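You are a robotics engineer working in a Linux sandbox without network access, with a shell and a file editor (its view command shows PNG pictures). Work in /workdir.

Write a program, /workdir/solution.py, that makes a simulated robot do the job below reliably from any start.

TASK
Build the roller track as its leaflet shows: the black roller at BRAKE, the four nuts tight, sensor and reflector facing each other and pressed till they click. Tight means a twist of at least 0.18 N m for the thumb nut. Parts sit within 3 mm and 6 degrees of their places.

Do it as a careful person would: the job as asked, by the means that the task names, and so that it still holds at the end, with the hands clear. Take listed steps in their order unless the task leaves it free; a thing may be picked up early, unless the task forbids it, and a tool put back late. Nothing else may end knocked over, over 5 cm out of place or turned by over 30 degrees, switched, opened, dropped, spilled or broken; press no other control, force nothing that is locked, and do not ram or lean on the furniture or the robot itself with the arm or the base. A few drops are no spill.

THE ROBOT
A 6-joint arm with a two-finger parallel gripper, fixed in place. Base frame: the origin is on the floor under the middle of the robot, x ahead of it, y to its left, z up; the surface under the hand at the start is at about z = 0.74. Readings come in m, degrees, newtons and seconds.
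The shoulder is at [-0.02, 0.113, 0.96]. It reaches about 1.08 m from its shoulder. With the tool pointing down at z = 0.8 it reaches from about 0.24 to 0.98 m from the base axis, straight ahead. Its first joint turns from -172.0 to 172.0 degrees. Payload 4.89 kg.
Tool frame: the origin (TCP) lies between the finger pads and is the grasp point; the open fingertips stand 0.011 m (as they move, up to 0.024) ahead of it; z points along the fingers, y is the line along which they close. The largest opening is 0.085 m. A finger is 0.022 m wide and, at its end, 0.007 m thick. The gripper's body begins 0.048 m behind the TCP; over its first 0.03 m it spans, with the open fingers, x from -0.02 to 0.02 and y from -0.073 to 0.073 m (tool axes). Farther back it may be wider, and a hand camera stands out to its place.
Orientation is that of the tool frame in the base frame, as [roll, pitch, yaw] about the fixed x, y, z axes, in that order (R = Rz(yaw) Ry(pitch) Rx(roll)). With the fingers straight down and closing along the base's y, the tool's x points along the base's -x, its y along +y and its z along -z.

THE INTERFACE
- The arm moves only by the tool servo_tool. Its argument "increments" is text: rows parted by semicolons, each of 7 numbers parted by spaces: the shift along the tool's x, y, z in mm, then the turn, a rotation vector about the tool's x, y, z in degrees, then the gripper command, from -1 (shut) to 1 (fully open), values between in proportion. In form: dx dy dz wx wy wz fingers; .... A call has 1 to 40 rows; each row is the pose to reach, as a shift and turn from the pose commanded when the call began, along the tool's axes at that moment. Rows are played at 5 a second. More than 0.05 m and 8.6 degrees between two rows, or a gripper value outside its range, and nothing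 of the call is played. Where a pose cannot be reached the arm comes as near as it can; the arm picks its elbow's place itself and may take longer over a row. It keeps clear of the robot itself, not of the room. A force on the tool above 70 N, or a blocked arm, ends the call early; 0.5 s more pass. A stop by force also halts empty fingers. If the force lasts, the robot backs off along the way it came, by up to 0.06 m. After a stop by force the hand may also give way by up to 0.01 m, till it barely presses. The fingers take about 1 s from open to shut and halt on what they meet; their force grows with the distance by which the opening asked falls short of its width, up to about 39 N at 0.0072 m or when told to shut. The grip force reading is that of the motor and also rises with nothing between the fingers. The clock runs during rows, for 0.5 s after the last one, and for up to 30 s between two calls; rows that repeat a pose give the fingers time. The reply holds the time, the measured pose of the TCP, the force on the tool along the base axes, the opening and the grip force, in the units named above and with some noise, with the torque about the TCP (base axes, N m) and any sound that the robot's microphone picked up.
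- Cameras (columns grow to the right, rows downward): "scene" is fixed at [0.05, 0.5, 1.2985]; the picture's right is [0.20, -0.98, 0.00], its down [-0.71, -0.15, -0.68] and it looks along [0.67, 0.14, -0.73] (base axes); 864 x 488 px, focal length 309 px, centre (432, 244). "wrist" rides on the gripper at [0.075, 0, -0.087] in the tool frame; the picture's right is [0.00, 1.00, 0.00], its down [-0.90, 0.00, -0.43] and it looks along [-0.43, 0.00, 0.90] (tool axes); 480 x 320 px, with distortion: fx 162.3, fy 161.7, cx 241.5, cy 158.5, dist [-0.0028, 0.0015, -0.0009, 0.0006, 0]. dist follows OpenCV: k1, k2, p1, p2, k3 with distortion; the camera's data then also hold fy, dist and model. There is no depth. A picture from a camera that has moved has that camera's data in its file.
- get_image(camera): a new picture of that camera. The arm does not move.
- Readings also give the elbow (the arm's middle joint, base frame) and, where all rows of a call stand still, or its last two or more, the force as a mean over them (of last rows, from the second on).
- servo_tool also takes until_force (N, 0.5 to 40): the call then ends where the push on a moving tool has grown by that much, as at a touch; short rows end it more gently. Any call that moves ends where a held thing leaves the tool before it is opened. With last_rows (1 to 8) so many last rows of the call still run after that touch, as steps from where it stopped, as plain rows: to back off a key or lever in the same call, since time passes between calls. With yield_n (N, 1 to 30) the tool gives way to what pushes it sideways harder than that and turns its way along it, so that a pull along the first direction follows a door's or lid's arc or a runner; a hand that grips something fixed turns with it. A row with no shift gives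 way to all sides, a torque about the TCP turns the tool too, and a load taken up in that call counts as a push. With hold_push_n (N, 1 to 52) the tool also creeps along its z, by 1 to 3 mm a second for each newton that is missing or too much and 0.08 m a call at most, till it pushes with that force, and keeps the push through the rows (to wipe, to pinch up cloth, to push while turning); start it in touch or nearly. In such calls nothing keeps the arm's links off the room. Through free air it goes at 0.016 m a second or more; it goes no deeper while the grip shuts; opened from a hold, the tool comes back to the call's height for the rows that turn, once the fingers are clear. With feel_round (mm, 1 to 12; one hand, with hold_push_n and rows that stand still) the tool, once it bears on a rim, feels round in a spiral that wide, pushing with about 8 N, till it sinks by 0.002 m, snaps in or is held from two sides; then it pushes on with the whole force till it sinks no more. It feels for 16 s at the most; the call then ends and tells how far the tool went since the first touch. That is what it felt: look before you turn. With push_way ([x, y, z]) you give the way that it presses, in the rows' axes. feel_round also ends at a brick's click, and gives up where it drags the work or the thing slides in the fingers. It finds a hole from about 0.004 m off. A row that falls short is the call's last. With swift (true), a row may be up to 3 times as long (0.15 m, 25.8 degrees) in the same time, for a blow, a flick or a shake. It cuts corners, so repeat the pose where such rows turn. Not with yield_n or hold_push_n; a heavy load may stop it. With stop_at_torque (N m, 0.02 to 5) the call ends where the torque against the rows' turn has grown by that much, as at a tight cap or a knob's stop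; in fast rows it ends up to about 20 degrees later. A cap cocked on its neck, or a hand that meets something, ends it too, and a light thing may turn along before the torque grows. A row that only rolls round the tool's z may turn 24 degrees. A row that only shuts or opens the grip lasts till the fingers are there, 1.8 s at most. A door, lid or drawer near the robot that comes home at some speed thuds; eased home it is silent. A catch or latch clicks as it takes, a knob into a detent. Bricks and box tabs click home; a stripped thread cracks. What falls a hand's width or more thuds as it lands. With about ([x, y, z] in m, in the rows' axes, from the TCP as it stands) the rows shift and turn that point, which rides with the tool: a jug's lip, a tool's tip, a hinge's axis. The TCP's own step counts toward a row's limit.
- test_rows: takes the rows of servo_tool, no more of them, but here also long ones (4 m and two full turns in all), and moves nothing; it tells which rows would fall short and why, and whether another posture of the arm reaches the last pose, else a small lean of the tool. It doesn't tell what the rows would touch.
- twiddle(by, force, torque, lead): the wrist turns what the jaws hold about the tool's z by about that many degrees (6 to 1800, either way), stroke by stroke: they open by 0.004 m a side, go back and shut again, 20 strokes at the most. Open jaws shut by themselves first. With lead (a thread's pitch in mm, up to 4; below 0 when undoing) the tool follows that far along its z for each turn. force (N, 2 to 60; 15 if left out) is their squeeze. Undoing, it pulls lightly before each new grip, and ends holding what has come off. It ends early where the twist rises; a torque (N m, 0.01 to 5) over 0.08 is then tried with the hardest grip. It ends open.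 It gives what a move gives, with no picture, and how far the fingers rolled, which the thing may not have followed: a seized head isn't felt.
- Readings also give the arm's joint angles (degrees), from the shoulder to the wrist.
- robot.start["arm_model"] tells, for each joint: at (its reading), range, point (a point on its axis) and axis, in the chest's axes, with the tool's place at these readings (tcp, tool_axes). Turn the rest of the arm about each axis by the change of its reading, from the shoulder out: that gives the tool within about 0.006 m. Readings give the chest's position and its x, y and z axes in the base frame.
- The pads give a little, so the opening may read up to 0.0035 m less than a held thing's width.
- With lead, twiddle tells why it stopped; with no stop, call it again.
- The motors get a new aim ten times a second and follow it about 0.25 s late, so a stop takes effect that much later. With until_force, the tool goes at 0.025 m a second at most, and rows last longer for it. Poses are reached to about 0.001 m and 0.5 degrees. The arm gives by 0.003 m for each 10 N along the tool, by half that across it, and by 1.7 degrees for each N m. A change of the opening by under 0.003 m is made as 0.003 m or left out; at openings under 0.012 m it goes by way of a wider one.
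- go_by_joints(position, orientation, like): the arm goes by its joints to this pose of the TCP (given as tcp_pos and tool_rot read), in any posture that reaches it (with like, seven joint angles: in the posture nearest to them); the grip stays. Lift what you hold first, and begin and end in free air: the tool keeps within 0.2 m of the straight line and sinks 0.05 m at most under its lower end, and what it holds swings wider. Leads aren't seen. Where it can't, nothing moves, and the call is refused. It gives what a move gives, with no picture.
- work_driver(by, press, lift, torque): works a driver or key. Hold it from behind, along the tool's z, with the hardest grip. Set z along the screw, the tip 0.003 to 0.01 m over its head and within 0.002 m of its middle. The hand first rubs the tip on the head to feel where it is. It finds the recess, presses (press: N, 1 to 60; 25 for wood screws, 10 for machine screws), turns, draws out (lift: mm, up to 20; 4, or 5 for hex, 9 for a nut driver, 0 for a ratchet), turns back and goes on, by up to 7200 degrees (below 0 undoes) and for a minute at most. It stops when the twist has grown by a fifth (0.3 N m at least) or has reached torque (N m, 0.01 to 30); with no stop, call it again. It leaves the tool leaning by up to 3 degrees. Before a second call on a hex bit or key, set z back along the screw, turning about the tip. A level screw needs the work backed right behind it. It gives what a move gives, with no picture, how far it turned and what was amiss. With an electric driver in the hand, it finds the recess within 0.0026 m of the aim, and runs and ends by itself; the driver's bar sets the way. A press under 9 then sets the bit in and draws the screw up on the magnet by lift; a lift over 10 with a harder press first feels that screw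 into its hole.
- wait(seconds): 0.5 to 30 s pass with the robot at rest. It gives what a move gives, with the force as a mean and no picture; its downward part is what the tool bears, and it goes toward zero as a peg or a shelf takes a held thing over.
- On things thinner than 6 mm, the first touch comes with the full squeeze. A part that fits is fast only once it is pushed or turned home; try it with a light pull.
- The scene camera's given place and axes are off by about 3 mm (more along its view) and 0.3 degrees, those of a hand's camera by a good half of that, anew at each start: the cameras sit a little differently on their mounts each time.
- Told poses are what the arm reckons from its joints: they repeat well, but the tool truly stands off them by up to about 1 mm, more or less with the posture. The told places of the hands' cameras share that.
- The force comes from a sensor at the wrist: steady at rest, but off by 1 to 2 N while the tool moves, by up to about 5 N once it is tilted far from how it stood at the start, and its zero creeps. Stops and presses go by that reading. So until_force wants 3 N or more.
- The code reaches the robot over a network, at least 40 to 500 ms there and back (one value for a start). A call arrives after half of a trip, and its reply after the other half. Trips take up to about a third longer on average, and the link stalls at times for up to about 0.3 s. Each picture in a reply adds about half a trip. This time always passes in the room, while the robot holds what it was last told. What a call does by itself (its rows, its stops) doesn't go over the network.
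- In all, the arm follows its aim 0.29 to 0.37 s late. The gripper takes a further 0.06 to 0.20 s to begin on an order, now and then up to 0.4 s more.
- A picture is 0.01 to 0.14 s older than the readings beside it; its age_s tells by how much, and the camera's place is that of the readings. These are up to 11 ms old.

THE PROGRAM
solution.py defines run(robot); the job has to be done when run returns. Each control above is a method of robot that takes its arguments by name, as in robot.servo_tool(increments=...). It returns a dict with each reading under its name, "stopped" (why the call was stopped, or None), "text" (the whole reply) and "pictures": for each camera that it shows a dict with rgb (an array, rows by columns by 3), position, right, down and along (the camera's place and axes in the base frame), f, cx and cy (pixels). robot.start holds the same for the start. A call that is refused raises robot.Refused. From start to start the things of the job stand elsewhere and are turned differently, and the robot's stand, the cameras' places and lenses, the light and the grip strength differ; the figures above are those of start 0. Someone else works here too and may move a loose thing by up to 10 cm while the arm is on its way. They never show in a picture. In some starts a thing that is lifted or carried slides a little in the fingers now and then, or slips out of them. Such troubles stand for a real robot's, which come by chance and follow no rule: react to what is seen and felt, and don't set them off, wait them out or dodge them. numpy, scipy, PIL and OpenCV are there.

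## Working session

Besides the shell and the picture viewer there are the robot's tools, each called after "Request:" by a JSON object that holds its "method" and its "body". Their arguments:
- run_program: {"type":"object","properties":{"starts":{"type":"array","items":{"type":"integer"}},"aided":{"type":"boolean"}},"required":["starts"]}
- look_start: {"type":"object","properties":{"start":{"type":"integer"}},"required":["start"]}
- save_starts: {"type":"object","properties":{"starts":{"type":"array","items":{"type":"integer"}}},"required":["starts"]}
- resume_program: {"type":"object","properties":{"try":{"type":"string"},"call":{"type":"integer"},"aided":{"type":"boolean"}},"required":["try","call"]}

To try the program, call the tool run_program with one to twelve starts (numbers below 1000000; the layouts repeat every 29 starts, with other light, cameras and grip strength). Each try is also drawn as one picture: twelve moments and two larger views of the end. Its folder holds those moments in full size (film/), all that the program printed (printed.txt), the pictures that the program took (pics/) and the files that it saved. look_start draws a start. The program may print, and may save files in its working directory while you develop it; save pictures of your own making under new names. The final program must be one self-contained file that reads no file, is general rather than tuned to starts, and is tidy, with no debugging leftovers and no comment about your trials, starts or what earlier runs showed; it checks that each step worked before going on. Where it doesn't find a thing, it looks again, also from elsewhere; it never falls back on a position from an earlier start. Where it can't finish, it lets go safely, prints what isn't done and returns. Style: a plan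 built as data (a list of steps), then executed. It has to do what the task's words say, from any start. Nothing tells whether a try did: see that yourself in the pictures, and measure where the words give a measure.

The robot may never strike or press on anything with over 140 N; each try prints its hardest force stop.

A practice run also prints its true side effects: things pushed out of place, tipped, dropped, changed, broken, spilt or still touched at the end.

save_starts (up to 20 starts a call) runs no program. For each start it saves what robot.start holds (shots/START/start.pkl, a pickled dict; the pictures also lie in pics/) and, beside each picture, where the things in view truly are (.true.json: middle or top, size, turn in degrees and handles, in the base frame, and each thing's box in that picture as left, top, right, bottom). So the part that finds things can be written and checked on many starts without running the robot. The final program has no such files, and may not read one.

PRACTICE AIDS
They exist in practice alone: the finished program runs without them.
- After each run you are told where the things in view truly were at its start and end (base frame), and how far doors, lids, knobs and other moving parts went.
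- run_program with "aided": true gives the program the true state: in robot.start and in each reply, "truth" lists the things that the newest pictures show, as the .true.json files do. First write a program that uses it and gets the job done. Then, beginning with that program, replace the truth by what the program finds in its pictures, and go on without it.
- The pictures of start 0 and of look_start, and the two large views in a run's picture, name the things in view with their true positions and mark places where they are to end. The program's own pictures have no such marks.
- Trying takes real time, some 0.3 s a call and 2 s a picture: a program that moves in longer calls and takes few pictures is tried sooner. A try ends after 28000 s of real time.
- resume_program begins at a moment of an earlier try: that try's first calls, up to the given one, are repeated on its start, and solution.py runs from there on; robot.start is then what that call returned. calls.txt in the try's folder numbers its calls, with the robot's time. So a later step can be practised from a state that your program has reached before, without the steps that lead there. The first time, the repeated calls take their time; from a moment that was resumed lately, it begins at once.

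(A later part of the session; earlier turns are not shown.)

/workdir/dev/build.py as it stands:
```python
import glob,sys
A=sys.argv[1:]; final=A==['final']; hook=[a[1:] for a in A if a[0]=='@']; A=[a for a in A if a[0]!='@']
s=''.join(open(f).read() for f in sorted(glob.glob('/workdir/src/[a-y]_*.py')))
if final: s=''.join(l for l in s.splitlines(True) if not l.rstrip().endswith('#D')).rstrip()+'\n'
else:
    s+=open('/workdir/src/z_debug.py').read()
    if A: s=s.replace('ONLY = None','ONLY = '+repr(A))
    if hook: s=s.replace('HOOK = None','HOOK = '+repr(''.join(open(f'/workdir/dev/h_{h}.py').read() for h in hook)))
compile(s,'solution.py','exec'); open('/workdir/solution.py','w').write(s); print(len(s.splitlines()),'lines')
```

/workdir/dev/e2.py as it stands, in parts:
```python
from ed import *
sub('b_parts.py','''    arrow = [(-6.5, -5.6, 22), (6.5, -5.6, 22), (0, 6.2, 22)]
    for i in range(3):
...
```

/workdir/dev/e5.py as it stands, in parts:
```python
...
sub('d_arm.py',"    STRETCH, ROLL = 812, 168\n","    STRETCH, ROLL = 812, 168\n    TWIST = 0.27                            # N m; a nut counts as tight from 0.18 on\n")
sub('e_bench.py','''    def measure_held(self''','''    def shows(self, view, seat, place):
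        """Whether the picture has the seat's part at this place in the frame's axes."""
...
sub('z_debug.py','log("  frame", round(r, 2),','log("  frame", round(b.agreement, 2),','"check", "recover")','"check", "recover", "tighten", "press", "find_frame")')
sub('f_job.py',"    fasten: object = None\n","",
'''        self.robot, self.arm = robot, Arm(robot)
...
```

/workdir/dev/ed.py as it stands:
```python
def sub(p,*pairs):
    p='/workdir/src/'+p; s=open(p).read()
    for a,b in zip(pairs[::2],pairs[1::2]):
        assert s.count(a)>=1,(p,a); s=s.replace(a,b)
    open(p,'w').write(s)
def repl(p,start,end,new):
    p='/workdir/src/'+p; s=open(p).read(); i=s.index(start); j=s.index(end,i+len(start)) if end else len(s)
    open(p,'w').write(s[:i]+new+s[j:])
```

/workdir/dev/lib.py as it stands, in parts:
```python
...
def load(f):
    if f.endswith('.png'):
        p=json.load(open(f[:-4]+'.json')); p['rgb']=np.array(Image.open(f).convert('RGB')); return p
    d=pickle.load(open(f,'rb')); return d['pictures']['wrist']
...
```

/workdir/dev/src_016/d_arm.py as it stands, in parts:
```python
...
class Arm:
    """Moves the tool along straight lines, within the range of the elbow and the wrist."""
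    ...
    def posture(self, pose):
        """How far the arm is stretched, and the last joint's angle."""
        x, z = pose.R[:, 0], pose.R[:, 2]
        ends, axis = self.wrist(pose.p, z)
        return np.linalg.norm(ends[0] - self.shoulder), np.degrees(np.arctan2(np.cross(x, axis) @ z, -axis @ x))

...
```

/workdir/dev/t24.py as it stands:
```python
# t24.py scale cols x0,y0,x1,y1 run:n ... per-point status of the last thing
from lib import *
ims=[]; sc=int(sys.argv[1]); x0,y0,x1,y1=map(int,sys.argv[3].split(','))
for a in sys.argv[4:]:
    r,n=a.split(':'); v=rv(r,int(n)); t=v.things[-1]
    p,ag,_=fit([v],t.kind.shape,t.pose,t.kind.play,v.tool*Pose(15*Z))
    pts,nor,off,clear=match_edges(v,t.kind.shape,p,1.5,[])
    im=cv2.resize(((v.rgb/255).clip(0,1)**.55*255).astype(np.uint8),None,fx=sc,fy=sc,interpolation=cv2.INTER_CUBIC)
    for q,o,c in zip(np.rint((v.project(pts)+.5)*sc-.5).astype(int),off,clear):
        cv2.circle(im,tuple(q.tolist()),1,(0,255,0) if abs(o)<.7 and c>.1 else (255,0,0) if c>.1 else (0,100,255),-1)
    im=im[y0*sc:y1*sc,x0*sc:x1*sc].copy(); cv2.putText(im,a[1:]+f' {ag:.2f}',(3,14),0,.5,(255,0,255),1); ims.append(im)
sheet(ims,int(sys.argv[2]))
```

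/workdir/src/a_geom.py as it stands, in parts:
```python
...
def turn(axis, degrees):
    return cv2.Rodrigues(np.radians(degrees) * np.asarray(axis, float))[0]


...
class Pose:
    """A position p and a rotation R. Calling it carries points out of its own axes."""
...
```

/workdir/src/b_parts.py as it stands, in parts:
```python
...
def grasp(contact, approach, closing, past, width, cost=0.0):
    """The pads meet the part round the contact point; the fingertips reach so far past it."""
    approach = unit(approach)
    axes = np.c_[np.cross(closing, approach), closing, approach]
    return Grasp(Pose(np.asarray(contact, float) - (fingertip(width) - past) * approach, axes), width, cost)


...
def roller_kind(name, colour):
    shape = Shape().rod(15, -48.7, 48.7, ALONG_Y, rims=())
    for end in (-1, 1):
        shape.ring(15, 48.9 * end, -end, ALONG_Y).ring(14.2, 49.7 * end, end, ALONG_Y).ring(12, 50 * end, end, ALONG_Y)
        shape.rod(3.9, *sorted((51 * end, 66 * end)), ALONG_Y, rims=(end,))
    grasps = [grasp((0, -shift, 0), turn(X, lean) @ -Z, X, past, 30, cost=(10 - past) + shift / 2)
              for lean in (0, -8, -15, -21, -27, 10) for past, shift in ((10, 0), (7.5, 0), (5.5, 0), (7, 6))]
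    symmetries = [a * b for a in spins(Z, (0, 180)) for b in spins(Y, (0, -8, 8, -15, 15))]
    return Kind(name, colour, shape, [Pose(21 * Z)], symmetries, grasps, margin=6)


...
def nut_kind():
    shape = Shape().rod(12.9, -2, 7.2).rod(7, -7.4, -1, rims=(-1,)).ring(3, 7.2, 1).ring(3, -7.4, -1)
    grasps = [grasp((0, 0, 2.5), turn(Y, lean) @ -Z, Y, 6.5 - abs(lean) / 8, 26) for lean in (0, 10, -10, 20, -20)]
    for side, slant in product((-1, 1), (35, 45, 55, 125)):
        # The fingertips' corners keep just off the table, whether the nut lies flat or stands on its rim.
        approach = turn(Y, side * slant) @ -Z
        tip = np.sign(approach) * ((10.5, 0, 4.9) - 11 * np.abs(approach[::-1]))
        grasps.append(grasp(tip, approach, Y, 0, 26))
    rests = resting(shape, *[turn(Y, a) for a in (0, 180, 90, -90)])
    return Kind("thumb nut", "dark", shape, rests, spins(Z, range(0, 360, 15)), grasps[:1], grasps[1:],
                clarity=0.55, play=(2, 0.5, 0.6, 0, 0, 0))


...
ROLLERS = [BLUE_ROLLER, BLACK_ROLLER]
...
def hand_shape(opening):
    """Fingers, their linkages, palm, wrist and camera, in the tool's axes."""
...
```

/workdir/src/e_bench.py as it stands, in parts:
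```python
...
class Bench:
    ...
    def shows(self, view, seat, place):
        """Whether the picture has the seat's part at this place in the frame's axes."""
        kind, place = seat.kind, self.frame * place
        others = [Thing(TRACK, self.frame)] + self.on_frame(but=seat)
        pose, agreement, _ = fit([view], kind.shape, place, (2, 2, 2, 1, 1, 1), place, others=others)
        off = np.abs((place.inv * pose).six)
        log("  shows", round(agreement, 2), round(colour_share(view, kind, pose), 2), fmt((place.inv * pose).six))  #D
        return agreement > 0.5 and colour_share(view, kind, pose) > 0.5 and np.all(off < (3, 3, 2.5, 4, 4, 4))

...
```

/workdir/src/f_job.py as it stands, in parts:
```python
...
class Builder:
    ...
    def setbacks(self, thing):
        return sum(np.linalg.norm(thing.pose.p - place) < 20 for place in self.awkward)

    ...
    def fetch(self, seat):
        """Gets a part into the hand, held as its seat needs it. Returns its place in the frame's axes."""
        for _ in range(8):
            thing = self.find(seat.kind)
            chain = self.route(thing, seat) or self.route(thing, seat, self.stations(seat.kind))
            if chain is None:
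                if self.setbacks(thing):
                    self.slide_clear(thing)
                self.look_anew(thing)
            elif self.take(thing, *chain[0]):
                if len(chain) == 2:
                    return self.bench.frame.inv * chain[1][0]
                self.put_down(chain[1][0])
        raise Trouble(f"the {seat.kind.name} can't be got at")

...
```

Request:
{"method": "run_program", "body": {"starts": [4,5,6,7,8,9,10,11,12], "aided": true}}

```text
start 4: the program ran to its end; ended at 1725 s after 498 calls; force stops 0; side effects: none; picture: runs/024_start4/film.png
truly, at the start (base frame, m): track frame middle [0.704, 0.518, 0.784], turned -48.0 degrees; black brake roller middle [0.501, 0.755, 0.761], turned -32.0 degrees; blue roller middle [0.4, 0.819, 0.761], turned -32.0 degrees; blue roller middle [0.451, 0.787, 0.761], turned -32.0 degrees; blue roller middle [0.552, 0.722, 0.761], turned -32.0 degrees; blue roller middle [0.931, 0.384, 0.761], turned -48.0 degrees; blue roller middle [0.971, 0.34, 0.761], turned -48.0 degrees; blue roller middle [1.011, 0.296, 0.761], turned -48.0 degrees; guide rail middle [0.511, 0.389, 0.748], turned -43.0 degrees; guide rail middle [0.503, 0.479, 0.748], turned -45.0 degrees; end stop middle [0.808, 0.033, 0.758], turned 37.0 degrees; thumb nut middle [0.359, 0.524, 0.747], turned -66.0 degrees; thumb nut middle [0.859, 0.124, 0.747], turned -107.0 degrees; thumb nut middle [0.403, 0.68, 0.747], turned 172.0 degrees; thumb nut middle [0.765, 0.161, 0.747], turned 3.0 degrees; light sensor middle [0.743, 0.266, 0.751], turned -175.0 degrees
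truly, at the end (base frame, m): track frame middle [0.693, 0.509, 0.784], turned -48.0 degrees; black brake roller middle [0.594, 0.617, 0.787], turned -48.0 degrees; blue roller middle [0.78, 0.414, 0.787], turned -48.0 degrees; blue roller middle [0.718, 0.482, 0.787], turned -48.0 degrees; blue roller middle [0.688, 0.515, 0.787], turned -47.0 degrees; blue roller middle [0.625, 0.583, 0.787], turned -48.0 degrees; blue roller middle [0.656, 0.549, 0.787], turned -47.0 degrees; blue roller middle [0.749, 0.448, 0.787], turned -48.0 degrees; guide rail middle [0.643, 0.474, 0.808], turned -48.0 degrees; guide rail middle [0.731, 0.556, 0.808], turned -48.0 degrees; end stop middle [0.805, 0.385, 0.802], turned 133.0 degrees; thumb nut middle [0.654, 0.641, 0.823], turned -89.0 degrees; thumb nut middle [0.809, 0.471, 0.823], turned -106.0 degrees; thumb nut middle [0.566, 0.56, 0.823], turned 158.0 degrees; thumb nut middle [0.721, 0.39, 0.823], turned 7.0 degrees; light sensor middle [0.672, 0.408, 0.822], turned -47.0 degrees
The roller track is built.

start 5: the program ran to its end; ended at 1574 s after 497 calls; force stops 0; side effects: none; picture: runs/024_start5/film.png
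truly, at the start (base frame, m): track frame middle [0.569, 0.521, 0.784], turned -44.0 degrees; black brake roller middle [0.253, 0.738, 0.761], turned -53.0 degrees; blue roller middle [0.181, 0.834, 0.761], turned -53.0 degrees; blue roller middle [0.217, 0.786, 0.761], turned -53.0 degrees; blue roller middle [0.289, 0.69, 0.761], turned -53.0 degrees; blue roller middle [0.833, 0.412, 0.761], turned -67.0 degrees; blue roller middle [0.856, 0.357, 0.761], turned -67.0 degrees; blue roller middle [0.879, 0.302, 0.761], turned -67.0 degrees; guide rail middle [0.448, 0.327, 0.748], turned 135.0 degrees; guide rail middle [0.445, 0.428, 0.748], turned -43.0 degrees; end stop middle [0.675, 0.135, 0.758], turned -52.0 degrees; thumb nut middle [0.27, 0.553, 0.747], turned 18.0 degrees; thumb nut middle [0.857, 0.117, 0.747], turned 29.0 degrees; thumb nut middle [0.365, 0.672, 0.747], turned 130.0 degrees; thumb nut middle [0.752, 0.276, 0.747], turned -97.0 degrees; light sensor middle [0.588, 0.262, 0.751], turned 43.0 degrees
truly, at the end (base frame, m): track frame middle [0.569, 0.521, 0.784], turned -44.0 degrees; black brake roller middle [0.464, 0.623, 0.787], turned -44.0 degrees; blue roller middle [0.663, 0.431, 0.787], turned -44.0 degrees; blue roller middle [0.629, 0.463, 0.787], turned -44.0 degrees; blue roller middle [0.531, 0.559, 0.787], turned -44.0 degrees; blue roller middle [0.498, 0.591, 0.787], turned -44.0 degrees; blue roller middle [0.564, 0.528, 0.787], turned -44.0 degrees; blue roller middle [0.596, 0.495, 0.787], turned -44.0 degrees; guide rail middle [0.522, 0.483, 0.808], turned 136.0 degrees; guide rail middle [0.605, 0.571, 0.808], turned -44.0 degrees; end stop middle [0.69, 0.404, 0.802], turned -44.0 degrees; thumb nut middle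 [0.523, 0.65, 0.823], turned -4.0 degrees; thumb nut middle [0.688, 0.49, 0.823], turned 30.0 degrees; thumb nut middle [0.439, 0.564, 0.823], turned 110.0 degrees; thumb nut middle [0.604, 0.404, 0.823], turned -111.0 degrees; light sensor middle [0.554, 0.419, 0.822], turned -44.0 degrees
lay in the blue roller 1: stopped in row 5: the held thing left the tool; the co
lay in the blue roller 2: stopped in row 5: the held thing left the tool; the co
The roller track is built.

start 6: the program ran to its end; ended at 1678 s after 489 calls; force stops 0; side effects: none; picture: runs/024_start6/film.png
truly, at the start (base frame, m): track frame middle [0.558, 0.537, 0.784], turned -39.0 degrees; black brake roller middle [0.364, 0.831, 0.761], turned -61.0 degrees; blue roller middle [0.307, 0.936, 0.761], turned -61.0 degrees; blue roller middle [0.335, 0.884, 0.761], turned -61.0 degrees; blue roller middle [0.393, 0.778, 0.761], turned -61.0 degrees; blue roller middle [0.778, 0.362, 0.761], turned -67.0 degrees; blue roller middle [0.801, 0.307, 0.761], turned -67.0 degrees; blue roller middle [0.824, 0.251, 0.761], turned -67.0 degrees; guide rail middle [0.432, 0.31, 0.748], turned -40.0 degrees; guide rail middle [0.419, 0.454, 0.748], turned -43.0 degrees; end stop middle [0.702, 0.123, 0.758], turned 134.0 degrees; thumb nut middle [0.247, 0.549, 0.747], turned 121.0 degrees; thumb nut middle [0.891, 0.149, 0.747], turned 135.0 degrees; thumb nut middle [0.306, 0.49, 0.747], turned 173.0 degrees; thumb nut middle [0.669, 0.173, 0.747], turned 11.0 degrees; light sensor middle [0.656, 0.298, 0.751], turned 72.0 degrees
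truly, at the end (base frame, m): track frame middle [0.558, 0.537, 0.784], turned -39.0 degrees; black brake roller middle [0.444, 0.629, 0.787], turned -39.0 degrees; blue roller middle [0.66, 0.457, 0.787], turned 141.0 degrees; blue roller middle [0.624, 0.486, 0.787], turned -39.0 degrees; blue roller middle [0.48, 0.6, 0.787], turned -38.0 degrees; blue roller middle [0.516, 0.571, 0.787], turned -39.0 degrees; blue roller middle [0.552, 0.543, 0.787], turned -39.0 degrees; blue roller middle [0.588, 0.514, 0.787], turned -39.0 degrees; guide rail middle [0.514, 0.496, 0.808], turned -39.0 degrees; guide rail middle [0.589, 0.588, 0.808], turned -39.0 degrees; end stop middle [0.689, 0.433, 0.802], turned 141.0 degrees; thumb nut middle [0.499, 0.661, 0.823], turned 88.0 degrees; thumb nut middle [0.604, 0.424, 0.823], turned 82.0 degrees; thumb nut middle [0.424, 0.567, 0.823], turned 155.0 degrees; thumb nut middle [0.679, 0.517, 0.823], turned 11.0 degrees; light sensor middle [0.553, 0.433, 0.822], turned -39.0 degrees
The roller track is built.

start 7: the program ran to its end; ended at 1750 s after 481 calls; force stops 0; side effects: none; picture: runs/024_start7/film.png
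truly, at the start (base frame, m): track frame middle [0.536, 0.656, 0.784], turned -49.0 degrees; black brake roller middle [0.19, 0.805, 0.761], turned -67.0 degrees; blue roller middle [0.143, 0.915, 0.761], turned -67.0 degrees; blue roller middle [0.166, 0.86, 0.761], turned -67.0 degrees; blue roller middle [0.213, 0.749, 0.761], turned -67.0 degrees; blue roller middle [0.711, 0.456, 0.761], turned -43.0 degrees; blue roller middle [0.755, 0.415, 0.761], turned -43.0 degrees; blue roller middle [0.799, 0.373, 0.761], turned -43.0 degrees; guide rail middle [0.319, 0.523, 0.748], turned 137.0 degrees; guide rail middle [0.426, 0.525, 0.748], turned -44.0 degrees; end stop middle [0.737, 0.242, 0.758], turned -79.0 degrees; thumb nut middle [0.111, 0.665, 0.747], turned -148.0 degrees; thumb nut middle [0.604, 0.337, 0.747], turned -131.0 degrees; thumb nut middle [0.287, 0.693, 0.747], turned -118.0 degrees; thumb nut middle [0.634, 0.226, 0.747], turned 24.0 degrees; light sensor middle [0.556, 0.368, 0.751], turned 113.0 degrees
truly, at the end (base frame, m): track frame middle [0.537, 0.656, 0.784], turned -49.0 degrees; black brake roller middle [0.441, 0.765, 0.787], turned -49.0 degrees; blue roller middle [0.622, 0.558, 0.787], turned -50.0 degrees; blue roller middle [0.562, 0.626, 0.787], turned -49.0 degrees; blue roller middle [0.532, 0.662, 0.787], turned -49.0 degrees; blue roller middle [0.472, 0.731, 0.787], turned -49.0 degrees; blue roller middle [0.502, 0.698, 0.787], turned -49.0 degrees; blue roller middle [0.592, 0.593, 0.787], turned -49.0 degrees; guide rail middle [0.486, 0.623, 0.808], turned 130.0 degrees; guide rail middle [0.577, 0.701, 0.808], turned -49.0 degrees; end stop middle [0.646, 0.528, 0.802], turned -49.0 degrees; thumb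 nut middle [0.561, 0.535, 0.823], turned 148.0 degrees; thumb nut middle [0.502, 0.788, 0.823], turned -114.0 degrees; thumb nut middle [0.411, 0.71, 0.823], turned -132.0 degrees; thumb nut middle [0.652, 0.613, 0.823], turned 32.0 degrees; light sensor middle [0.512, 0.555, 0.822], turned -50.0 degrees
The roller track is built.

start 8: the program ran to its end; ended at 1401 s after 590 calls; force stops 0; side effects: none; picture: runs/024_start8/film.png
truly, at the start (base frame, m): track frame middle [0.676, 0.582, 0.784], turned -44.0 degrees; black brake roller middle [0.417, 0.774, 0.761], turned -37.0 degrees; blue roller middle [0.321, 0.845, 0.761], turned -37.0 degrees; blue roller middle [0.369, 0.809, 0.761], turned -37.0 degrees; blue roller middle [0.466, 0.738, 0.761], turned -37.0 degrees; blue roller middle [0.923, 0.46, 0.761], turned -31.0 degrees; blue roller middle [0.974, 0.429, 0.761], turned -31.0 degrees; blue roller middle [1.026, 0.397, 0.761], turned -31.0 degrees; guide rail middle [0.585, 0.346, 0.748], turned -56.0 degrees; guide rail middle [0.428, 0.413, 0.748], turned -45.0 degrees; end stop middle [0.763, 0.153, 0.758], turned 47.0 degrees; thumb nut middle [0.418, 0.498, 0.747], turned 5.0 degrees; thumb nut middle [0.849, 0.1, 0.747], turned -151.0 degrees; thumb nut middle [0.487, 0.577, 0.747], turned -35.0 degrees; thumb nut middle [0.881, 0.213, 0.747], turned -56.0 degrees; light sensor middle [0.764, 0.326, 0.751], turned -50.0 degrees
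truly, at the end (base frame, m): track frame middle [0.652, 0.559, 0.784], turned -43.0 degrees; black brake roller middle [0.546, 0.66, 0.787], turned -43.0 degrees; blue roller middle [0.713, 0.503, 0.787], turned -43.0 degrees; blue roller middle [0.679, 0.533, 0.787], turned -43.0 degrees; blue roller middle [0.613, 0.597, 0.787], turned -43.0 degrees; blue roller middle [0.579, 0.628, 0.787], turned -43.0 degrees; blue roller middle [0.645, 0.565, 0.787], turned -43.0 degrees; blue roller middle [1.026, 0.397, 0.761], turned -31.0 degrees; guide rail middle [0.585, 0.346, 0.748], turned -56.0 degrees; guide rail middle [0.428, 0.413, 0.748], turned -45.0 degrees; end stop middle [0.763, 0.153, 0.758], turned 47.0 degrees; thumb nut middle [0.418, 0.498, 0.747], turned 5.0 degrees; thumb nut middle [0.849, 0.1, 0.747], turned -151.0 degrees; thumb nut middle [0.487, 0.577, 0.747], turned -35.0 degrees; thumb nut middle [0.881, 0.213, 0.747], turned -56.0 degrees; light sensor middle [0.764, 0.326, 0.751], turned -50.0 degrees
lay in the blue roller 6: the blue roller can't be got at
lay in the blue roller 6: the blue roller can't be got at
lay in the blue roller 6: the blue roller can't be got at
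lay in the blue roller 6: the blue roller can't be got at
lay in the blue roller 6: the blue roller can't be got at
lay in the blue roller 6: the blue roller can't be got at
Not done: lay in the blue roller 6, put on guide rail 1, put on guide

start 9: the program ran to its end; ended at 1807 s after 567 calls; force stops 0; side effects: none; picture: runs/024_start9/film.png
truly, at the start (base frame, m): track frame middle [0.548, 0.56, 0.784], turned -46.0 degrees; black brake roller middle [0.282, 0.753, 0.761], turned -62.0 degrees; blue roller middle [0.225, 0.859, 0.761], turned -62.0 degrees; blue roller middle [0.254, 0.806, 0.761], turned -62.0 degrees; blue roller middle [0.311, 0.701, 0.761], turned -62.0 degrees; blue roller middle [0.741, 0.359, 0.761], turned -44.0 degrees; blue roller middle [0.784, 0.317, 0.761], turned -44.0 degrees; blue roller middle [0.827, 0.275, 0.761], turned -44.0 degrees; guide rail middle [0.408, 0.324, 0.748], turned 134.0 degrees; guide rail middle [0.512, 0.334, 0.748], turned 134.0 degrees; end stop middle [0.58, 0.198, 0.758], turned 34.0 degrees; thumb nut middle [0.243, 0.513, 0.747], turned -110.0 degrees; thumb nut middle [0.682, 0.144, 0.747], turned -111.0 degrees; thumb nut middle [0.376, 0.528, 0.747], turned 61.0 degrees; thumb nut middle [0.781, 0.151, 0.747], turned 171.0 degrees; light sensor middle [0.622, 0.304, 0.751], turned 55.0 degrees
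truly, at the end (base frame, m): track frame middle [0.548, 0.559, 0.784], turned -46.0 degrees; black brake roller middle [0.448, 0.665, 0.787], turned -46.0 degrees; blue roller middle [0.638, 0.465, 0.787], turned -47.0 degrees; blue roller middle [0.543, 0.566, 0.787], turned -46.0 degrees; blue roller middle [0.512, 0.599, 0.787], turned -46.0 degrees; blue roller middle [0.48, 0.632, 0.787], turned -46.0 degrees; blue roller middle [0.575, 0.532, 0.787], turned -46.0 degrees; blue roller middle [0.607, 0.499, 0.787], turned -46.0 degrees; guide rail middle [0.499, 0.524, 0.808], turned 134.0 degrees; guide rail middle [0.585, 0.606, 0.808], turned 134.0 degrees; end stop middle [0.664, 0.438, 0.802], turned 134.0 degrees; thumb nut middle [0.506, 0.69, 0.823], turned -131.0 degrees; thumb nut middle [0.578, 0.44, 0.823], turned -105.0 degrees; thumb nut middle [0.42, 0.607, 0.823], turned -51.0 degrees; thumb nut middle [0.665, 0.523, 0.823], turned -168.0 degrees; light sensor middle [0.529, 0.457, 0.822], turned -46.0 degrees
start thumb nut 1: stopped in row 5: the held thing left the tool; the commanded
The roller track is built.

start 10: the program ran to its end; ended at 1496 s after 455 calls; force stops 0; side effects: none; picture: runs/024_start10/film.png
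truly, at the start (base frame, m): track frame middle [0.674, 0.529, 0.784], turned -46.0 degrees; black brake roller middle [0.463, 0.793, 0.761], turned -44.0 degrees; blue roller middle [0.377, 0.876, 0.761], turned -44.0 degrees; blue roller middle [0.42, 0.835, 0.761], turned -44.0 degrees; blue roller middle [0.506, 0.751, 0.761], turned -44.0 degrees; blue roller middle [0.891, 0.391, 0.761], turned -38.0 degrees; blue roller middle [0.939, 0.354, 0.761], turned -38.0 degrees; blue roller middle [0.986, 0.317, 0.761], turned -38.0 degrees; guide rail middle [0.487, 0.417, 0.748], turned -52.0 degrees; guide rail middle [0.608, 0.407, 0.748], turned -46.0 degrees; end stop middle [0.725, 0.185, 0.758], turned -38.0 degrees; thumb nut middle [0.325, 0.546, 0.747], turned 84.0 degrees; thumb nut middle [0.794, 0.105, 0.747], turned -94.0 degrees; thumb nut middle [0.386, 0.646, 0.747], turned -170.0 degrees; thumb nut middle [0.847, 0.149, 0.747], turned -30.0 degrees; light sensor middle [0.854, 0.26, 0.751], turned 131.0 degrees
truly, at the end (base frame, m): track frame middle [0.674, 0.529, 0.784], turned -46.0 degrees; black brake roller middle [0.573, 0.634, 0.787], turned -46.0 degrees; blue roller middle [0.732, 0.468, 0.787], turned -46.0 degrees; blue roller middle [0.668, 0.535, 0.787], turned -46.0 degrees; blue roller middle [0.637, 0.568, 0.787], turned -46.0 degrees; blue roller middle [0.606, 0.601, 0.787], turned -46.0 degrees; blue roller middle [0.764, 0.434, 0.787], turned -46.0 degrees; blue roller middle [0.7, 0.502, 0.787], turned -46.0 degrees; guide rail middle [0.625, 0.493, 0.808], turned -47.0 degrees; guide rail middle [0.711, 0.576, 0.808], turned -47.0 degrees; end stop middle [0.79, 0.407, 0.802], turned -46.0 degrees; thumb nut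 middle [0.704, 0.41, 0.823], turned 44.0 degrees; thumb nut middle [0.791, 0.492, 0.823], turned -84.0 degrees; thumb nut middle [0.545, 0.576, 0.823], turned 164.0 degrees; thumb nut middle [0.632, 0.659, 0.823], turned -3.0 degrees; light sensor middle [0.655, 0.426, 0.822], turned -46.0 degrees
The roller track is built.

start 11: the program ran to its end; ended at 1667 s after 517 calls; force stops 0; side effects: none; picture: runs/024_start11/film.png
truly, at the start (base frame, m): track frame middle [0.592, 0.493, 0.784], turned -41.0 degrees; black brake roller middle [0.362, 0.752, 0.761], turned -51.0 degrees; blue roller middle [0.287, 0.845, 0.761], turned -51.0 degrees; blue roller middle [0.324, 0.798, 0.761], turned -51.0 degrees; blue roller middle [0.4, 0.705, 0.761], turned -51.0 degrees; blue roller middle [0.805, 0.298, 0.761], turned -33.0 degrees; blue roller middle [0.856, 0.265, 0.761], turned -33.0 degrees; blue roller middle [0.906, 0.232, 0.761], turned -33.0 degrees; guide rail middle [0.428, 0.326, 0.748], turned -43.0 degrees; guide rail middle [0.468, 0.402, 0.748], turned -51.0 degrees; end stop middle [0.623, 0.183, 0.758], turned -48.0 degrees; thumb nut middle [0.285, 0.514, 0.747], turned -85.0 degrees; thumb nut middle [0.675, 0.054, 0.747], turned 16.0 degrees; thumb nut middle [0.294, 0.58, 0.747], turned -162.0 degrees; thumb nut middle [0.857, 0.081, 0.747], turned -107.0 degrees; light sensor middle [0.666, 0.257, 0.751], turned -164.0 degrees
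truly, at the end (base frame, m): track frame middle [0.592, 0.493, 0.784], turned -41.0 degrees; black brake roller middle [0.483, 0.591, 0.787], turned -41.0 degrees; blue roller middle [0.69, 0.408, 0.787], turned -41.0 degrees; blue roller middle [0.655, 0.438, 0.787], turned -41.0 degrees; blue roller middle [0.552, 0.529, 0.787], turned -41.0 degrees; blue roller middle [0.586, 0.5, 0.787], turned -41.0 degrees; blue roller middle [0.518, 0.56, 0.787], turned -41.0 degrees; blue roller middle [0.621, 0.469, 0.787], turned -41.0 degrees; guide rail middle [0.546, 0.453, 0.808], turned -41.0 degrees; guide rail middle [0.626, 0.543, 0.808], turned -41.0 degrees; end stop middle [0.718, 0.382, 0.802], turned -41.0 degrees; thumb nut middle [0.46, 0.529, 0.823], turned -116.0 degrees; thumb nut middle [0.633, 0.377, 0.823], turned 33.0 degrees; thumb nut middle [0.539, 0.619, 0.823], turned 175.0 degrees; thumb nut middle [0.712, 0.468, 0.823], turned -91.0 degrees; light sensor middle [0.583, 0.39, 0.822], turned -41.0 degrees
put on the end stop: stopped in row 8: the held thing left the tool; the command
put on the sensor: stopped in row 8: the held thing left the tool; the commanded
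The roller track is built.

start 12: the program ran to its end; ended at 1564 s after 468 calls; force stops 0; side effects: none; picture: runs/024_start12/film.png
truly, at the start (base frame, m): track frame middle [0.56, 0.605, 0.784], turned -38.0 degrees; black brake roller middle [0.343, 0.829, 0.761], turned -75.0 degrees; blue roller middle [0.311, 0.944, 0.761], turned -75.0 degrees; blue roller middle [0.327, 0.886, 0.761], turned -75.0 degrees; blue roller middle [0.358, 0.771, 0.761], turned -75.0 degrees; blue roller middle [0.734, 0.419, 0.761], turned -18.0 degrees; blue roller middle [0.791, 0.401, 0.761], turned -18.0 degrees; blue roller middle [0.848, 0.383, 0.761], turned -18.0 degrees; guide rail middle [0.437, 0.413, 0.748], turned 139.0 degrees; guide rail middle [0.431, 0.504, 0.748], turned -40.0 degrees; end stop middle [0.63, 0.205, 0.758], turned -54.0 degrees; thumb nut middle [0.219, 0.623, 0.747], turned -15.0 degrees; thumb nut middle [0.714, 0.159, 0.747], turned 156.0 degrees; thumb nut middle [0.247, 0.673, 0.747], turned -163.0 degrees; thumb nut middle [0.791, 0.243, 0.747], turned 4.0 degrees; light sensor middle [0.631, 0.336, 0.751], turned -25.0 degrees
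truly, at the end (base frame, m): track frame middle [0.559, 0.605, 0.784], turned -38.0 degrees; black brake roller middle [0.445, 0.696, 0.787], turned -38.0 degrees; blue roller middle [0.66, 0.523, 0.787], turned -38.0 degrees; blue roller middle [0.624, 0.552, 0.787], turned -38.0 degrees; blue roller middle [0.553, 0.61, 0.787], turned -38.0 degrees; blue roller middle [0.517, 0.639, 0.787], turned -38.0 degrees; blue roller middle [0.482, 0.667, 0.787], turned -38.0 degrees; blue roller middle [0.59, 0.582, 0.787], turned -38.0 degrees; guide rail middle [0.516, 0.562, 0.808], turned 141.0 degrees; guide rail middle [0.591, 0.657, 0.808], turned -38.0 degrees; end stop middle [0.691, 0.501, 0.802], turned -38.0 degrees; thumb nut middle [0.5, 0.728, 0.823], turned -36.0 degrees; thumb nut middle [0.681, 0.585, 0.823], turned -169.0 degrees; thumb nut middle [0.426, 0.634, 0.823], turned 174.0 degrees; thumb nut middle [0.606, 0.491, 0.823], turned 16.0 degrees; light sensor middle [0.555, 0.501, 0.822], turned -39.0 degrees
The roller track is built.
```

```bash
cd /workdir/dev; awk '/== lay in the blue roller 5/,0' ../runs/024_start8/log.txt | grep -E 'route|slide|!!|==' | cut -c1-160 | head -14; grep route ../runs/024_start{4,8,10}/log.txt | grep roller | grep -v None | cut -c1-140; ls; cat t2[0-9].py | grep -n "route" | head
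```

```text
== lay in the blue roller 5
 route 0.0s blue roller [378. 113.  21.] None
 route 0.0s blue roller [378. 113.  21.] None
 route 2.2s blue roller [-440.  -55.   20.] [(15, 15, 0.0), (15, -24, 0.0)]
== lay in the blue roller 6
 route 0.0s blue roller [377. 113.  21.] None
 route 0.0s blue roller [377. 113.  21.] None
 slide_clear
 route 0.0s blue roller [375. 128.  21.] None
 route 0.0s blue roller [375. 128.  21.] None
 slide_clear
 route 0.0s blue roller [375. 124.  21.] None
 route 0.0s blue roller [375. 124.  21.] None
 slide_clear
../runs/024_start4/log.txt: route 0.2s black roller [-312.    8.   21.] [(0, -7, 0.0), (0, -3, 0.0)]
../runs/024_start4/log.txt: route 1.9s blue roller [251.  84.  21.] [(11, -27, 0.0), (17, -9, 0.0)]
../runs/024_start4/log.txt: route 1.8s blue roller [311.  82.  21.] [(15, -31, 0.0), (15, -10, 0.0)]
../runs/024_start4/log.txt: route 2.4s blue roller [-254.   28.   21.] [(15, -16, 0.0), (15, -18, 0.0)]
../runs/024_start4/log.txt: route 2.0s blue roller [-369.   -6.   21.] [(8, -1, 2.5), (15, -21, 2.5)]
../runs/024_start4/log.txt: route 1.2s blue roller [371.  84.  21.] [(21, -34, 0.0), (21, -20, 0.0)]
../runs/024_start4/log.txt: route 4.0s blue roller [-427.  -22.   21.] [(8, 4, 2.5), (8, -20, 2.5)]
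../runs/024_start8/log.txt: route 0.2s black roller [-320.  -43.   21.] [(0, 3, 0.0), (0, -2, 0.0)]
../runs/024_start8/log.txt: route 1.6s blue roller [263.  80.  21.] [(17, -39, 0.0), (17, -9, 0.0)]
../runs/024_start8/log.txt: route 2.2s blue roller [-261.  -32.   21.] [(15, -6, 2.5), (15, -14, 2.5)]
../runs/024_start8/log.txt: route 0.8s blue roller [320.  98.  21.] [(22, -43, 0.0), (21, -13, 0.0)]
../runs/024_start8/log.txt: route 2.3s blue roller [-380.  -48.   21.] [(15, 11, 2.5), (15, -21, 2.5)]
../runs/024_start8/log.txt: route 2.2s blue roller [-440.  -55.   20.] [(15, 15, 0.0), (15, -24, 0.0)]
../runs/024_start10/log.txt: route 0.1s black roller [-337.   27.   21.] [(0, 8, 0.0), (0, -2, 0.0)]
../runs/024_start10/log.txt: route 1.9s blue roller [249.  62.  21.] [(8, -34, 0.0), (15, -10, 0.0)]
../runs/024_start10/log.txt: route 1.9s blue roller [-277.   23.   21.] [(15, 0, 0.0), (15, -14, 0.0)]
../runs/024_start10/log.txt: route 2.4s blue roller [-397.   26.   21.] [(17, 15, 2.5), (17, -16, 2.5)]
../runs/024_start10/log.txt: route 1.9s blue roller [367.  80.  21.] [(17, -41, 0.0), (17, -19, 0.0)]
../runs/024_start10/log.txt: route 2.9s blue roller [-457.   25.   19.] [(11, 18, 2.5), (17, -22, 2.5)]
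../runs/024_start10/log.txt: route 4.4s blue roller [308.  71.  19.] [(8, -40, 4.5), (11, -21, 4.5)]
arm0.py
base.py
build.py
c.png
c1.png
cal0.pkl
calib.py
e1.py
e2.py
e3.py
e4.py
e5.py
ed.py
eng.py
fin.py
geo.py
h_drop.py
h_slide.py
lg.py
lib.py
m_scene0.png
m_scene1.png
m_scene2.png
m_wrist0.png
m_wrist1.png
m_wrist2.png
mont.py
ov.py
reach.py
show.py
slips.py
src_016
st.py
t1.py
t10.py
t11.py
t12.py
t13.py
t14.py
t15.py
t16.py
t17.py
t18.py
t19.py
t2.py
t20.py
t21.py
t22.py
t23.py
t24.py
t25.py
t26.py
t27.py
t3.py
t30.py
t31.py
t4.py
t5.py
t6.py
t7.py
t8.py
t9.py
tab.py
th.py
```

```bash
cd /workdir/dev; cat > t32.py <<'E'
from lib import *
import types
st=pickle.load(open('/workdir/shots/8/start.pkl','rb'))
arm=Arm(types.SimpleNamespace(start=st)); print(arm.shoulder)
P=Pose((1026,397,761),turn(Z,-31))
for lean in (0,-15,-21,-27,-33,-40,-46):
    row=[]
    for spin in (0,-8,-15,-22,-30,-38):
        g=grasp((0,0,0),turn(X,lean)@-Z,X,7.5,30)
        best=None
        for a in (0,180):
          for sg in (1,-1):
            tool=P*Pose(R=turn(Z,a))*Pose(R=turn(Y,spin*sg))*g.tool
            s=max(arm.posture(t)[0] for t in (tool,tool+26*Z)); low=tool(hand_shape(42).skeleton)[:,2].min()-740
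            if best is None or s<best[0]: best=(s,arm.posture(tool)[1],low)
        row.append('%4.0f r%4.0f z%4.1f'%best)
    print(lean,' | '.join(row))
# all layouts: the farthest things
for s in range(29):
    try: T=json.load(open(glob.glob(f'/workdir/shots/{s}/pics/*scene.true.json')[0]))
    except Exception as e: print(s,e); continue
    T=T if isinstance(T,list) else T.get('things',T)
    stt=pickle.load(open(f'/workdir/shots/{s}/start.pkl','rb')); a=Arm(types.SimpleNamespace(start=stt))
    R=[(round(np.hypot(*(1000*np.array(t['centre'])-a.shoulder)[:2])),t['name']) for t in T if any(k in t['name'] for k in ('blue roller','nut','stop','sensor','reflector','brake'))]
    print(s,np.round(a.shoulder),max(R),end='; ')
E
python3 t32.py
```

```text
[ 60.1   0.  960. ]
0  939 r 136 z14.8 |  918 r 137 z11.0 |  900 r 138 z 7.8 |  885 r 138 z 4.8 |  870 r 137 z 1.6 |  859 r 136 z-1.1
-15  886 r -46 z12.2 |  866 r -46 z 8.4 |  850 r -46 z 5.2 |  836 r -47 z 2.3 |  824 r -48 z-0.6 |  816 r -51 z-3.2
-21  867 r -46 z11.3 |  848 r -46 z 7.5 |  833 r -47 z 4.4 |  821 r -48 z 1.5 |  810 r -50 z-1.4 |  802 r -53 z-3.9
-27  849 r -46 z10.5 |  832 r -46 z 6.7 |  818 r -48 z 3.6 |  807 r -49 z 0.8 |  797 r -51 z-2.1 |  791 r -54 z-4.5
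-33  834 r -45 z 9.8 |  818 r -46 z 6.0 |  807 r -48 z 3.0 |  797 r -50 z 0.1 |  788 r -52 z-2.7 |  783 r -56 z-5.0
-40  820 r -44 z 9.2 |  807 r -45 z 5.4 |  796 r -47 z 2.3 |  788 r -50 z-0.4 |  781 r -53 z-3.2 |  777 r -56 z-5.5
-46  811 r -42 z 8.8 |  800 r -44 z 5.0 |  791 r -47 z 2.0 |  784 r -49 z-0.8 |  779 r -53 z-3.6 |  776 r -57 z-5.9
0 [ 60.   0. 960.] (926, 'blue roller'); 1 [ 60.  -0. 960.] (959, 'blue roller'); 2 [ 60.   0. 960.] (915, 'blue roller'); 3 [ 60.  -0. 960.] (935, 'end stop'); 4 [ 60.   0. 960.] (996, 'blue roller'); 5 [ 60.   0. 960.] (876, 'blue roller'); 6 [ 60.   0. 960.] (968, 'blue roller'); 7 [ 60.   0. 960.] (919, 'blue roller'); 8 [ 60.   0. 960.] (1044, 'blue roller'); 9 [ 60.  -0. 960.] (875, 'blue roller'); 10 [ 60.   0. 960.] (979, 'blue roller'); 11 [ 60.  -0. 960.] (877, 'blue roller'); 12 [ 60.   0. 960.] (977, 'blue roller'); 13 [ 60.  -0. 960.] (922, 'blue roller'); 14 [ 60.   0. 960.] (850, 'blue roller'); 15 [ 60.   0. 960.] (963, 'blue roller'); 16 [ 60.   0. 960.] (938, 'blue roller'); 17 [ 60.   0. 960.] (983, 'blue roller'); 18 [ 60.   0. 960.] (982, 'blue roller'); 19 [ 60.   0. 960.] (893, 'blue roller'); 20 [ 60.   0. 960.] (957, 'blue roller'); 21 [ 60.   0. 960.] (994, 'blue roller'); 22 [ 60.   0. 960.] (951, 'blue roller'); 23 [ 60.   0. 960.] (924, 'blue roller'); 24 [ 60.  -0. 960.] (887, 'blue roller'); 25 [ 60.   0. 960.] (887, 'blue roller'); 26 [ 60.   0. 960.] (924, 'end stop'); 27 [ 60.   0. 960.] (991, 'blue roller'); 28 [ 60.   0. 960.] (958, 'blue roller'); 
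```

```bash
cd /workdir/dev; python3 - <<'E'
from ed import *
sub('b_parts.py','''for lean in (0, -8, -15, -21, -27, 10) for past''','''for lean in (0, -8, -15, -21, -27, -33, -40, 10) for past''')
sub('f_job.py','''                if self.setbacks(thing):
''','''                if self.setbacks(thing) and thing.kind not in ROLLERS:
''')
E
python3 build.py; grep -n '== lay in the blue roller 5' -B3 ../runs/024_start8/log.txt | cut -c1-100;  python3 st.py 024 | cut -c1-200
```

```text
1529 lines
259-   #116 picture
260-  frame 0.82 [651.73 558.44 -43.35]
261-  shows 0.92 0.98 [-0.99 1.69 -2.20 0.89 0.00 0.03]
262:== lay in the blue roller 5
frame black roller         n18 med 0.88 low 0.80(7#30) 0.80(7#38) 0.82(8#46)
frame blue roller          n119 med 0.85 low 0.70(7#147) 0.75(6#158) 0.75(8#92)
frame bring frame within r n2 med 0.87 low 0.85(8#28) 0.89(4#28)
frame click reflector home n16 med 0.84 low 0.78(7#402) 0.80(6#394) 0.81(10#376)
frame click sensor home    n16 med 0.86 low 0.78(4#497) 0.79(7#480) 0.82(7#464)
frame end stop             n17 med 0.85 low 0.76(4#344) 0.80(4#351) 0.82(7#351)
frame rail                 n32 med 0.91 low 0.81(11#184) 0.84(4#171) 0.85(12#155)
frame reflector            n16 med 0.80 low 0.75(9#457) 0.77(6#384) 0.78(4#411)
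frame sensor               n19 med 0.88 low 0.80(11#473) 0.81(12#440) 0.84(4#470)
frame start nut            n67 med 0.87 low 0.75(7#201) 0.77(9#283) 0.79(11#236)
frame tighten nut          n64 med 0.89 low 0.64(7#221) 0.69(5#252) 0.74(5#345)
held black roller         n18 med 0.95 low 0.84(12#30) 0.88(8#38) 0.88(7#28) col [0.92 0.92 0.93] max|off| [1.8 1.2 2.6 0.  1.  0.2] z 0.7
held blue roller          n110 med 0.93 low 0.77(12#137) 0.78(4#125) 0.78(7#122) col [0.71 0.72 0.73] max|off| [5.5 1.3 2.9 0.  2.3 0.4] z 0.1
held end stop             n16 med 0.99 low 0.93(4#342) 0.96(6#362) 0.98(12#333) col [0.91 0.93 0.94] max|off| [1.1 1.1 0.5 0.  0.4 0.2] z 0.1
held rail                 n32 med 1.00 low 0.99(10#161) 0.99(4#163) 1.00(10#179) col [0.85 0.86 0.86] max|off| [0.9 1.2 1.6 0.  0.7 0.2] z -0.1
held reflector            n30 med 0.86 low 0.55(9#438) 0.58(12#359) 0.59(5#390) col [0.39 0.5  0.51] max|off| [1.6 1.  1.1 0.  1.6 0.1] z 0.1
held sensor               n37 med 0.91 low 0.57(11#444) 0.67(11#442) 0.72(5#472) col [0.6  0.65 0.76] max|off| [5.4 1.3 1.2 0.  1.  0.5] z 0.4
held start nut            n69 med 0.62 low 0.32(7#201) 0.36(9#235) 0.45(11#200) col [0.84 0.87 0.87] max|off| [1.4 0.7 0.4 0.  0.  0. ] z 0.1
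shows black roller         n9 med 0.76 low 0.65(8#46) 0.69(9#38) 0.75(7#38) col [0.93 0.95 0.96] max|off| [0.5 1.6 1.3 1.2 0.  0.2] z 0.4
shows blue roller          n56 med 0.94 low 0.24(5#88) 0.34(5#90) 0.79(9#114) col [0.   0.   0.81] max|off| [1.2 2.3 3.8 2.6 0.  0.4] z -0.6
shows click reflector home n8 med 0.88 low 0.66(10#394) 0.77(12#403) 0.79(7#419) col [0.68 0.72 0.75] max|off| [0.4 0.7 0.7 0.6 1.2 0.2] z -0.0
shows click sensor home    n8 med 0.80 low 0.71(12#467) 0.78(11#516) 0.79(5#496) col [0.9  0.91 0.92] max|off| [0.7 0.6 1.3 0.5 1.4 0.3] z 0.8
shows end stop             n8 med 0.99 low 0.94(5#376) 0.95(7#358) 0.96(9#422) col [0.93 0.95 0.95] max|off| [0.7 0.8 1.  0.5 1.5 0.4] z 0.1
shows rail                 n16 med 1.00 low 0.99(10#171) 0.99(4#171) 0.99(5#196) col [0.94 0.94 0.94] max|off| [0.7 0.2 1.8 0.  0.7 0.2] z 0.6
shows reflector            n8 med 0.78 low 0.66(12#386) 0.69(7#400) 0.76(11#411) col [0.7  0.75 0.8 ] max|off| [0.3 1.7 0.7 0.6 0.6 0.2] z -0.1
shows sensor               n10 med 0.72 low 0.48(11#475) 0.59(11#473) 0.67(5#480) col [0.   0.06 0.89] max|off| [0.8 2.  1.9 1.2 1.2 0.3] z 0.9
shows start nut            n34 med 0.88 low 0.33(9#217) 0.42(9#215) 0.70(7#246) col [0.12 0.33 0.81] max|off| [1.3 1.1 1.5 0.2 0.3 0. ] z -0.4
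shows tighten nut          n32 med 0.90 low 0.72(9#330) 0.76(7#257) 0.82(10#264) col [0.76 0.8  0.81] max|off| [0.6 0.7 0.9 0.2 0.3 0. ] z -0.2
```

```bash
cd /workdir/dev; rm -f c.png; python3 t24.py 4 4 195,140,290,215 024_start7:201 024_start9:235 024_start11:200 022_start25:287 024_start7:199 024_start9:233 024_start4:200 024_start5:225 2>&1 | tail -3; grep -A3 -E '#(201|199) ' ../runs/024_start7/log.txt | cut -c1-120; grep -B3 -E 'shows.* -3\.' ../runs/024_start*/log.txt | cut -c1-120
```

```text
    r=rundir(r); d=pickle.load(open(f'{r}/v{n:03d}.pkl','rb'))
                               ~~~~^^^^^^^^^^^^^^^^^^^^^^^^^^
FileNotFoundError: [Errno 2] No such file or directory: '/workdir/runs/024_start4/v200.pkl'
   #199 picture
  held 0.67 0.9 [-0.02 0.27 0.23 0.00 0.00 -0.00]
 insert thumb nut
   #200 t461 servo  9 p [-122.74 -59.12 130.64] F [-0.4 -0.3  0.9] w 25.3 
--
   #201 picture
  held 0.32 0.92 [0.17 0.25 -0.01 -0.00 -0.00 0.00]
  frame 0.75 [537.20 656.64 -49.35]
   #202 t463 servo  4 p [-123.23 -59.60 123.84] F [ 0.9 -0.6  0.5] w 25.3 
```

```bash
cd /workdir/dev; rm -f c.png; python3 t24.py 4 3 195,140,290,215 024_start7:201 024_start9:235 024_start11:200 022_start25:287 024_start7:199 022_start25:253 2>&1 | tail -3; grep -B3 -E 'shows \S+ \S+ \[\S+ \S+ -[23]\.[5-9]' ../runs/024_start*/log.txt | cut -c1-120
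```

```text
(no output)
```

View /workdir/dev/c.png

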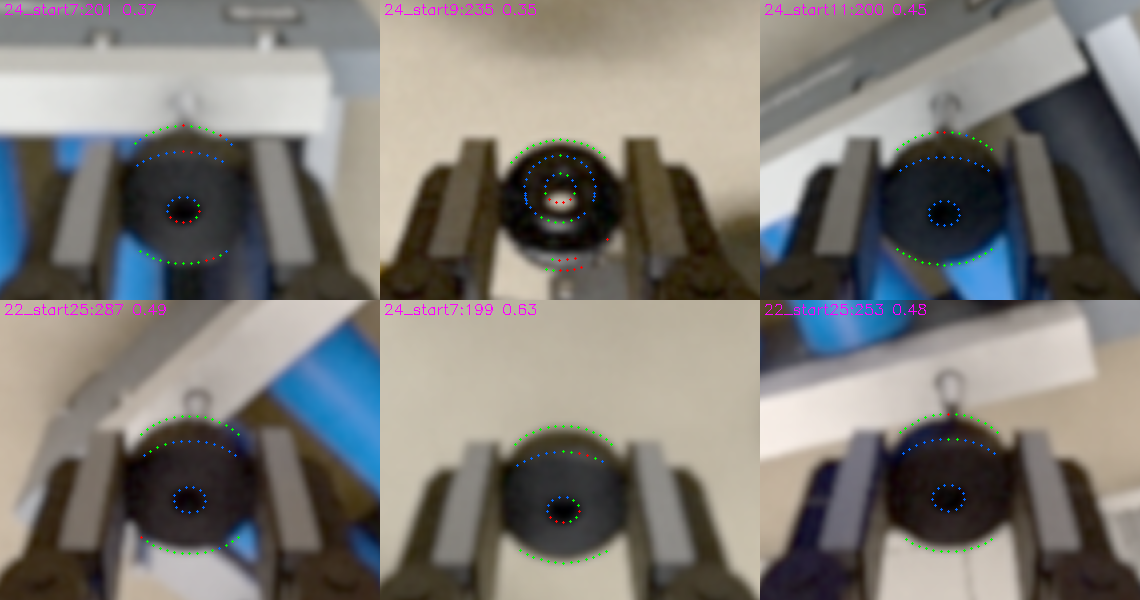

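```bash
cd /workdir/dev; grep -B4 -A6 -E 'shows.*3\.[5-9]' ../runs/024_start*/log.txt | cut -c9-130; grep -h shows ../runs/02[234]_start*/log.txt | tr -d '[]' | awk '$3>0.5{print $6}' | sort -n | sed -n '1,8p;$p' | tr '\n' ' '
```

```text
024_start5/log.txt-   #87 t160 servo  7 p [-54.31 -15.06 148.94] F [-0.  -0.7 -0.2] w 85.3 
024_start5/log.txt-        err [-0.82 0.54 0.41 -0.10 0.10 -0.10]
024_start5/log.txt-   #88 picture
024_start5/log.txt-  frame 0.84 [570.10 521.57 -44.03]
024_start5/log.txt:  shows 0.24 0.0 [1.31 -2.00 3.56 1.25 0.01 0.08]
024_start5/log.txt-   #89 t164 servo  14 p [-40.26 -7.99 149.84] F [-0.  -1.1 -0.2] w 85.3 
024_start5/log.txt-        err [0.02 0.27 -0.49 -0.20 -0.10 0.10]
024_start5/log.txt-   #90 picture
024_start5/log.txt-  frame 0.84 [569.99 521.68 -44.05]
024_start5/log.txt-  shows 0.34 0.0 [3.12 -2.16 -1.28 -0.02 -0.00 -0.30]
024_start5/log.txt- route 3.2s blue roller [-321.  -69.   21.] [(8, 21, 2.5), (15, -12, 2.5)]

024_start9/log.txt-        err [0.10 -0.21 0.06 0.00 0.00 0.00]
024_start9/log.txt- check blue roller
024_start9/log.txt-   #114 picture
024_start9/log.txt-  frame 0.87 [548.12 559.65 -46.30]
024_start9/log.txt:  shows 0.79 0.95 [-0.14 -0.29 3.85 -2.59 -0.01 -0.03]
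024_start9/log.txt-   #115 t221 servo  6 p [38.68 -14.30 149.14] F [-0.1 -0.1  0.3] w 85.3 
024_start9/log.txt-        err [-0.40 -0.27 0.06 -0.00 -0.30 -0.15]
024_start9/log.txt-   #116 picture
024_start9/log.txt-  frame 0.85 [547.83 559.91 -46.29]
024_start9/log.txt-  shows 0.98 0.94 [0.04 1.84 -0.63 -0.55 0.00 -0.01]
024_start9/log.txt-== lay in the blue roller 5
-2.22 -2.20 -2.07 -2.01 -1.79 -1.79 -1.72 -1.72 3.85 
```

```bash
cd /workdir/dev; python3 - <<'E'
from ed import *
sub('b_parts.py','clarity=0.55, play=(2, 0.5','clarity=0.5, play=(2, 0.5')
sub('e_bench.py','''        off = np.abs((place.inv * pose).six)
''','''        off = np.abs(((place + -Z).inv * pose).six)     # it can sit too high, but not too low
''','np.all(off < (3, 3, 2.5, 4, 4, 4))','np.all(off < (3, 3, 3.5, 4, 4, 4))')
E
python3 build.py
```

```text
1529 lines
```

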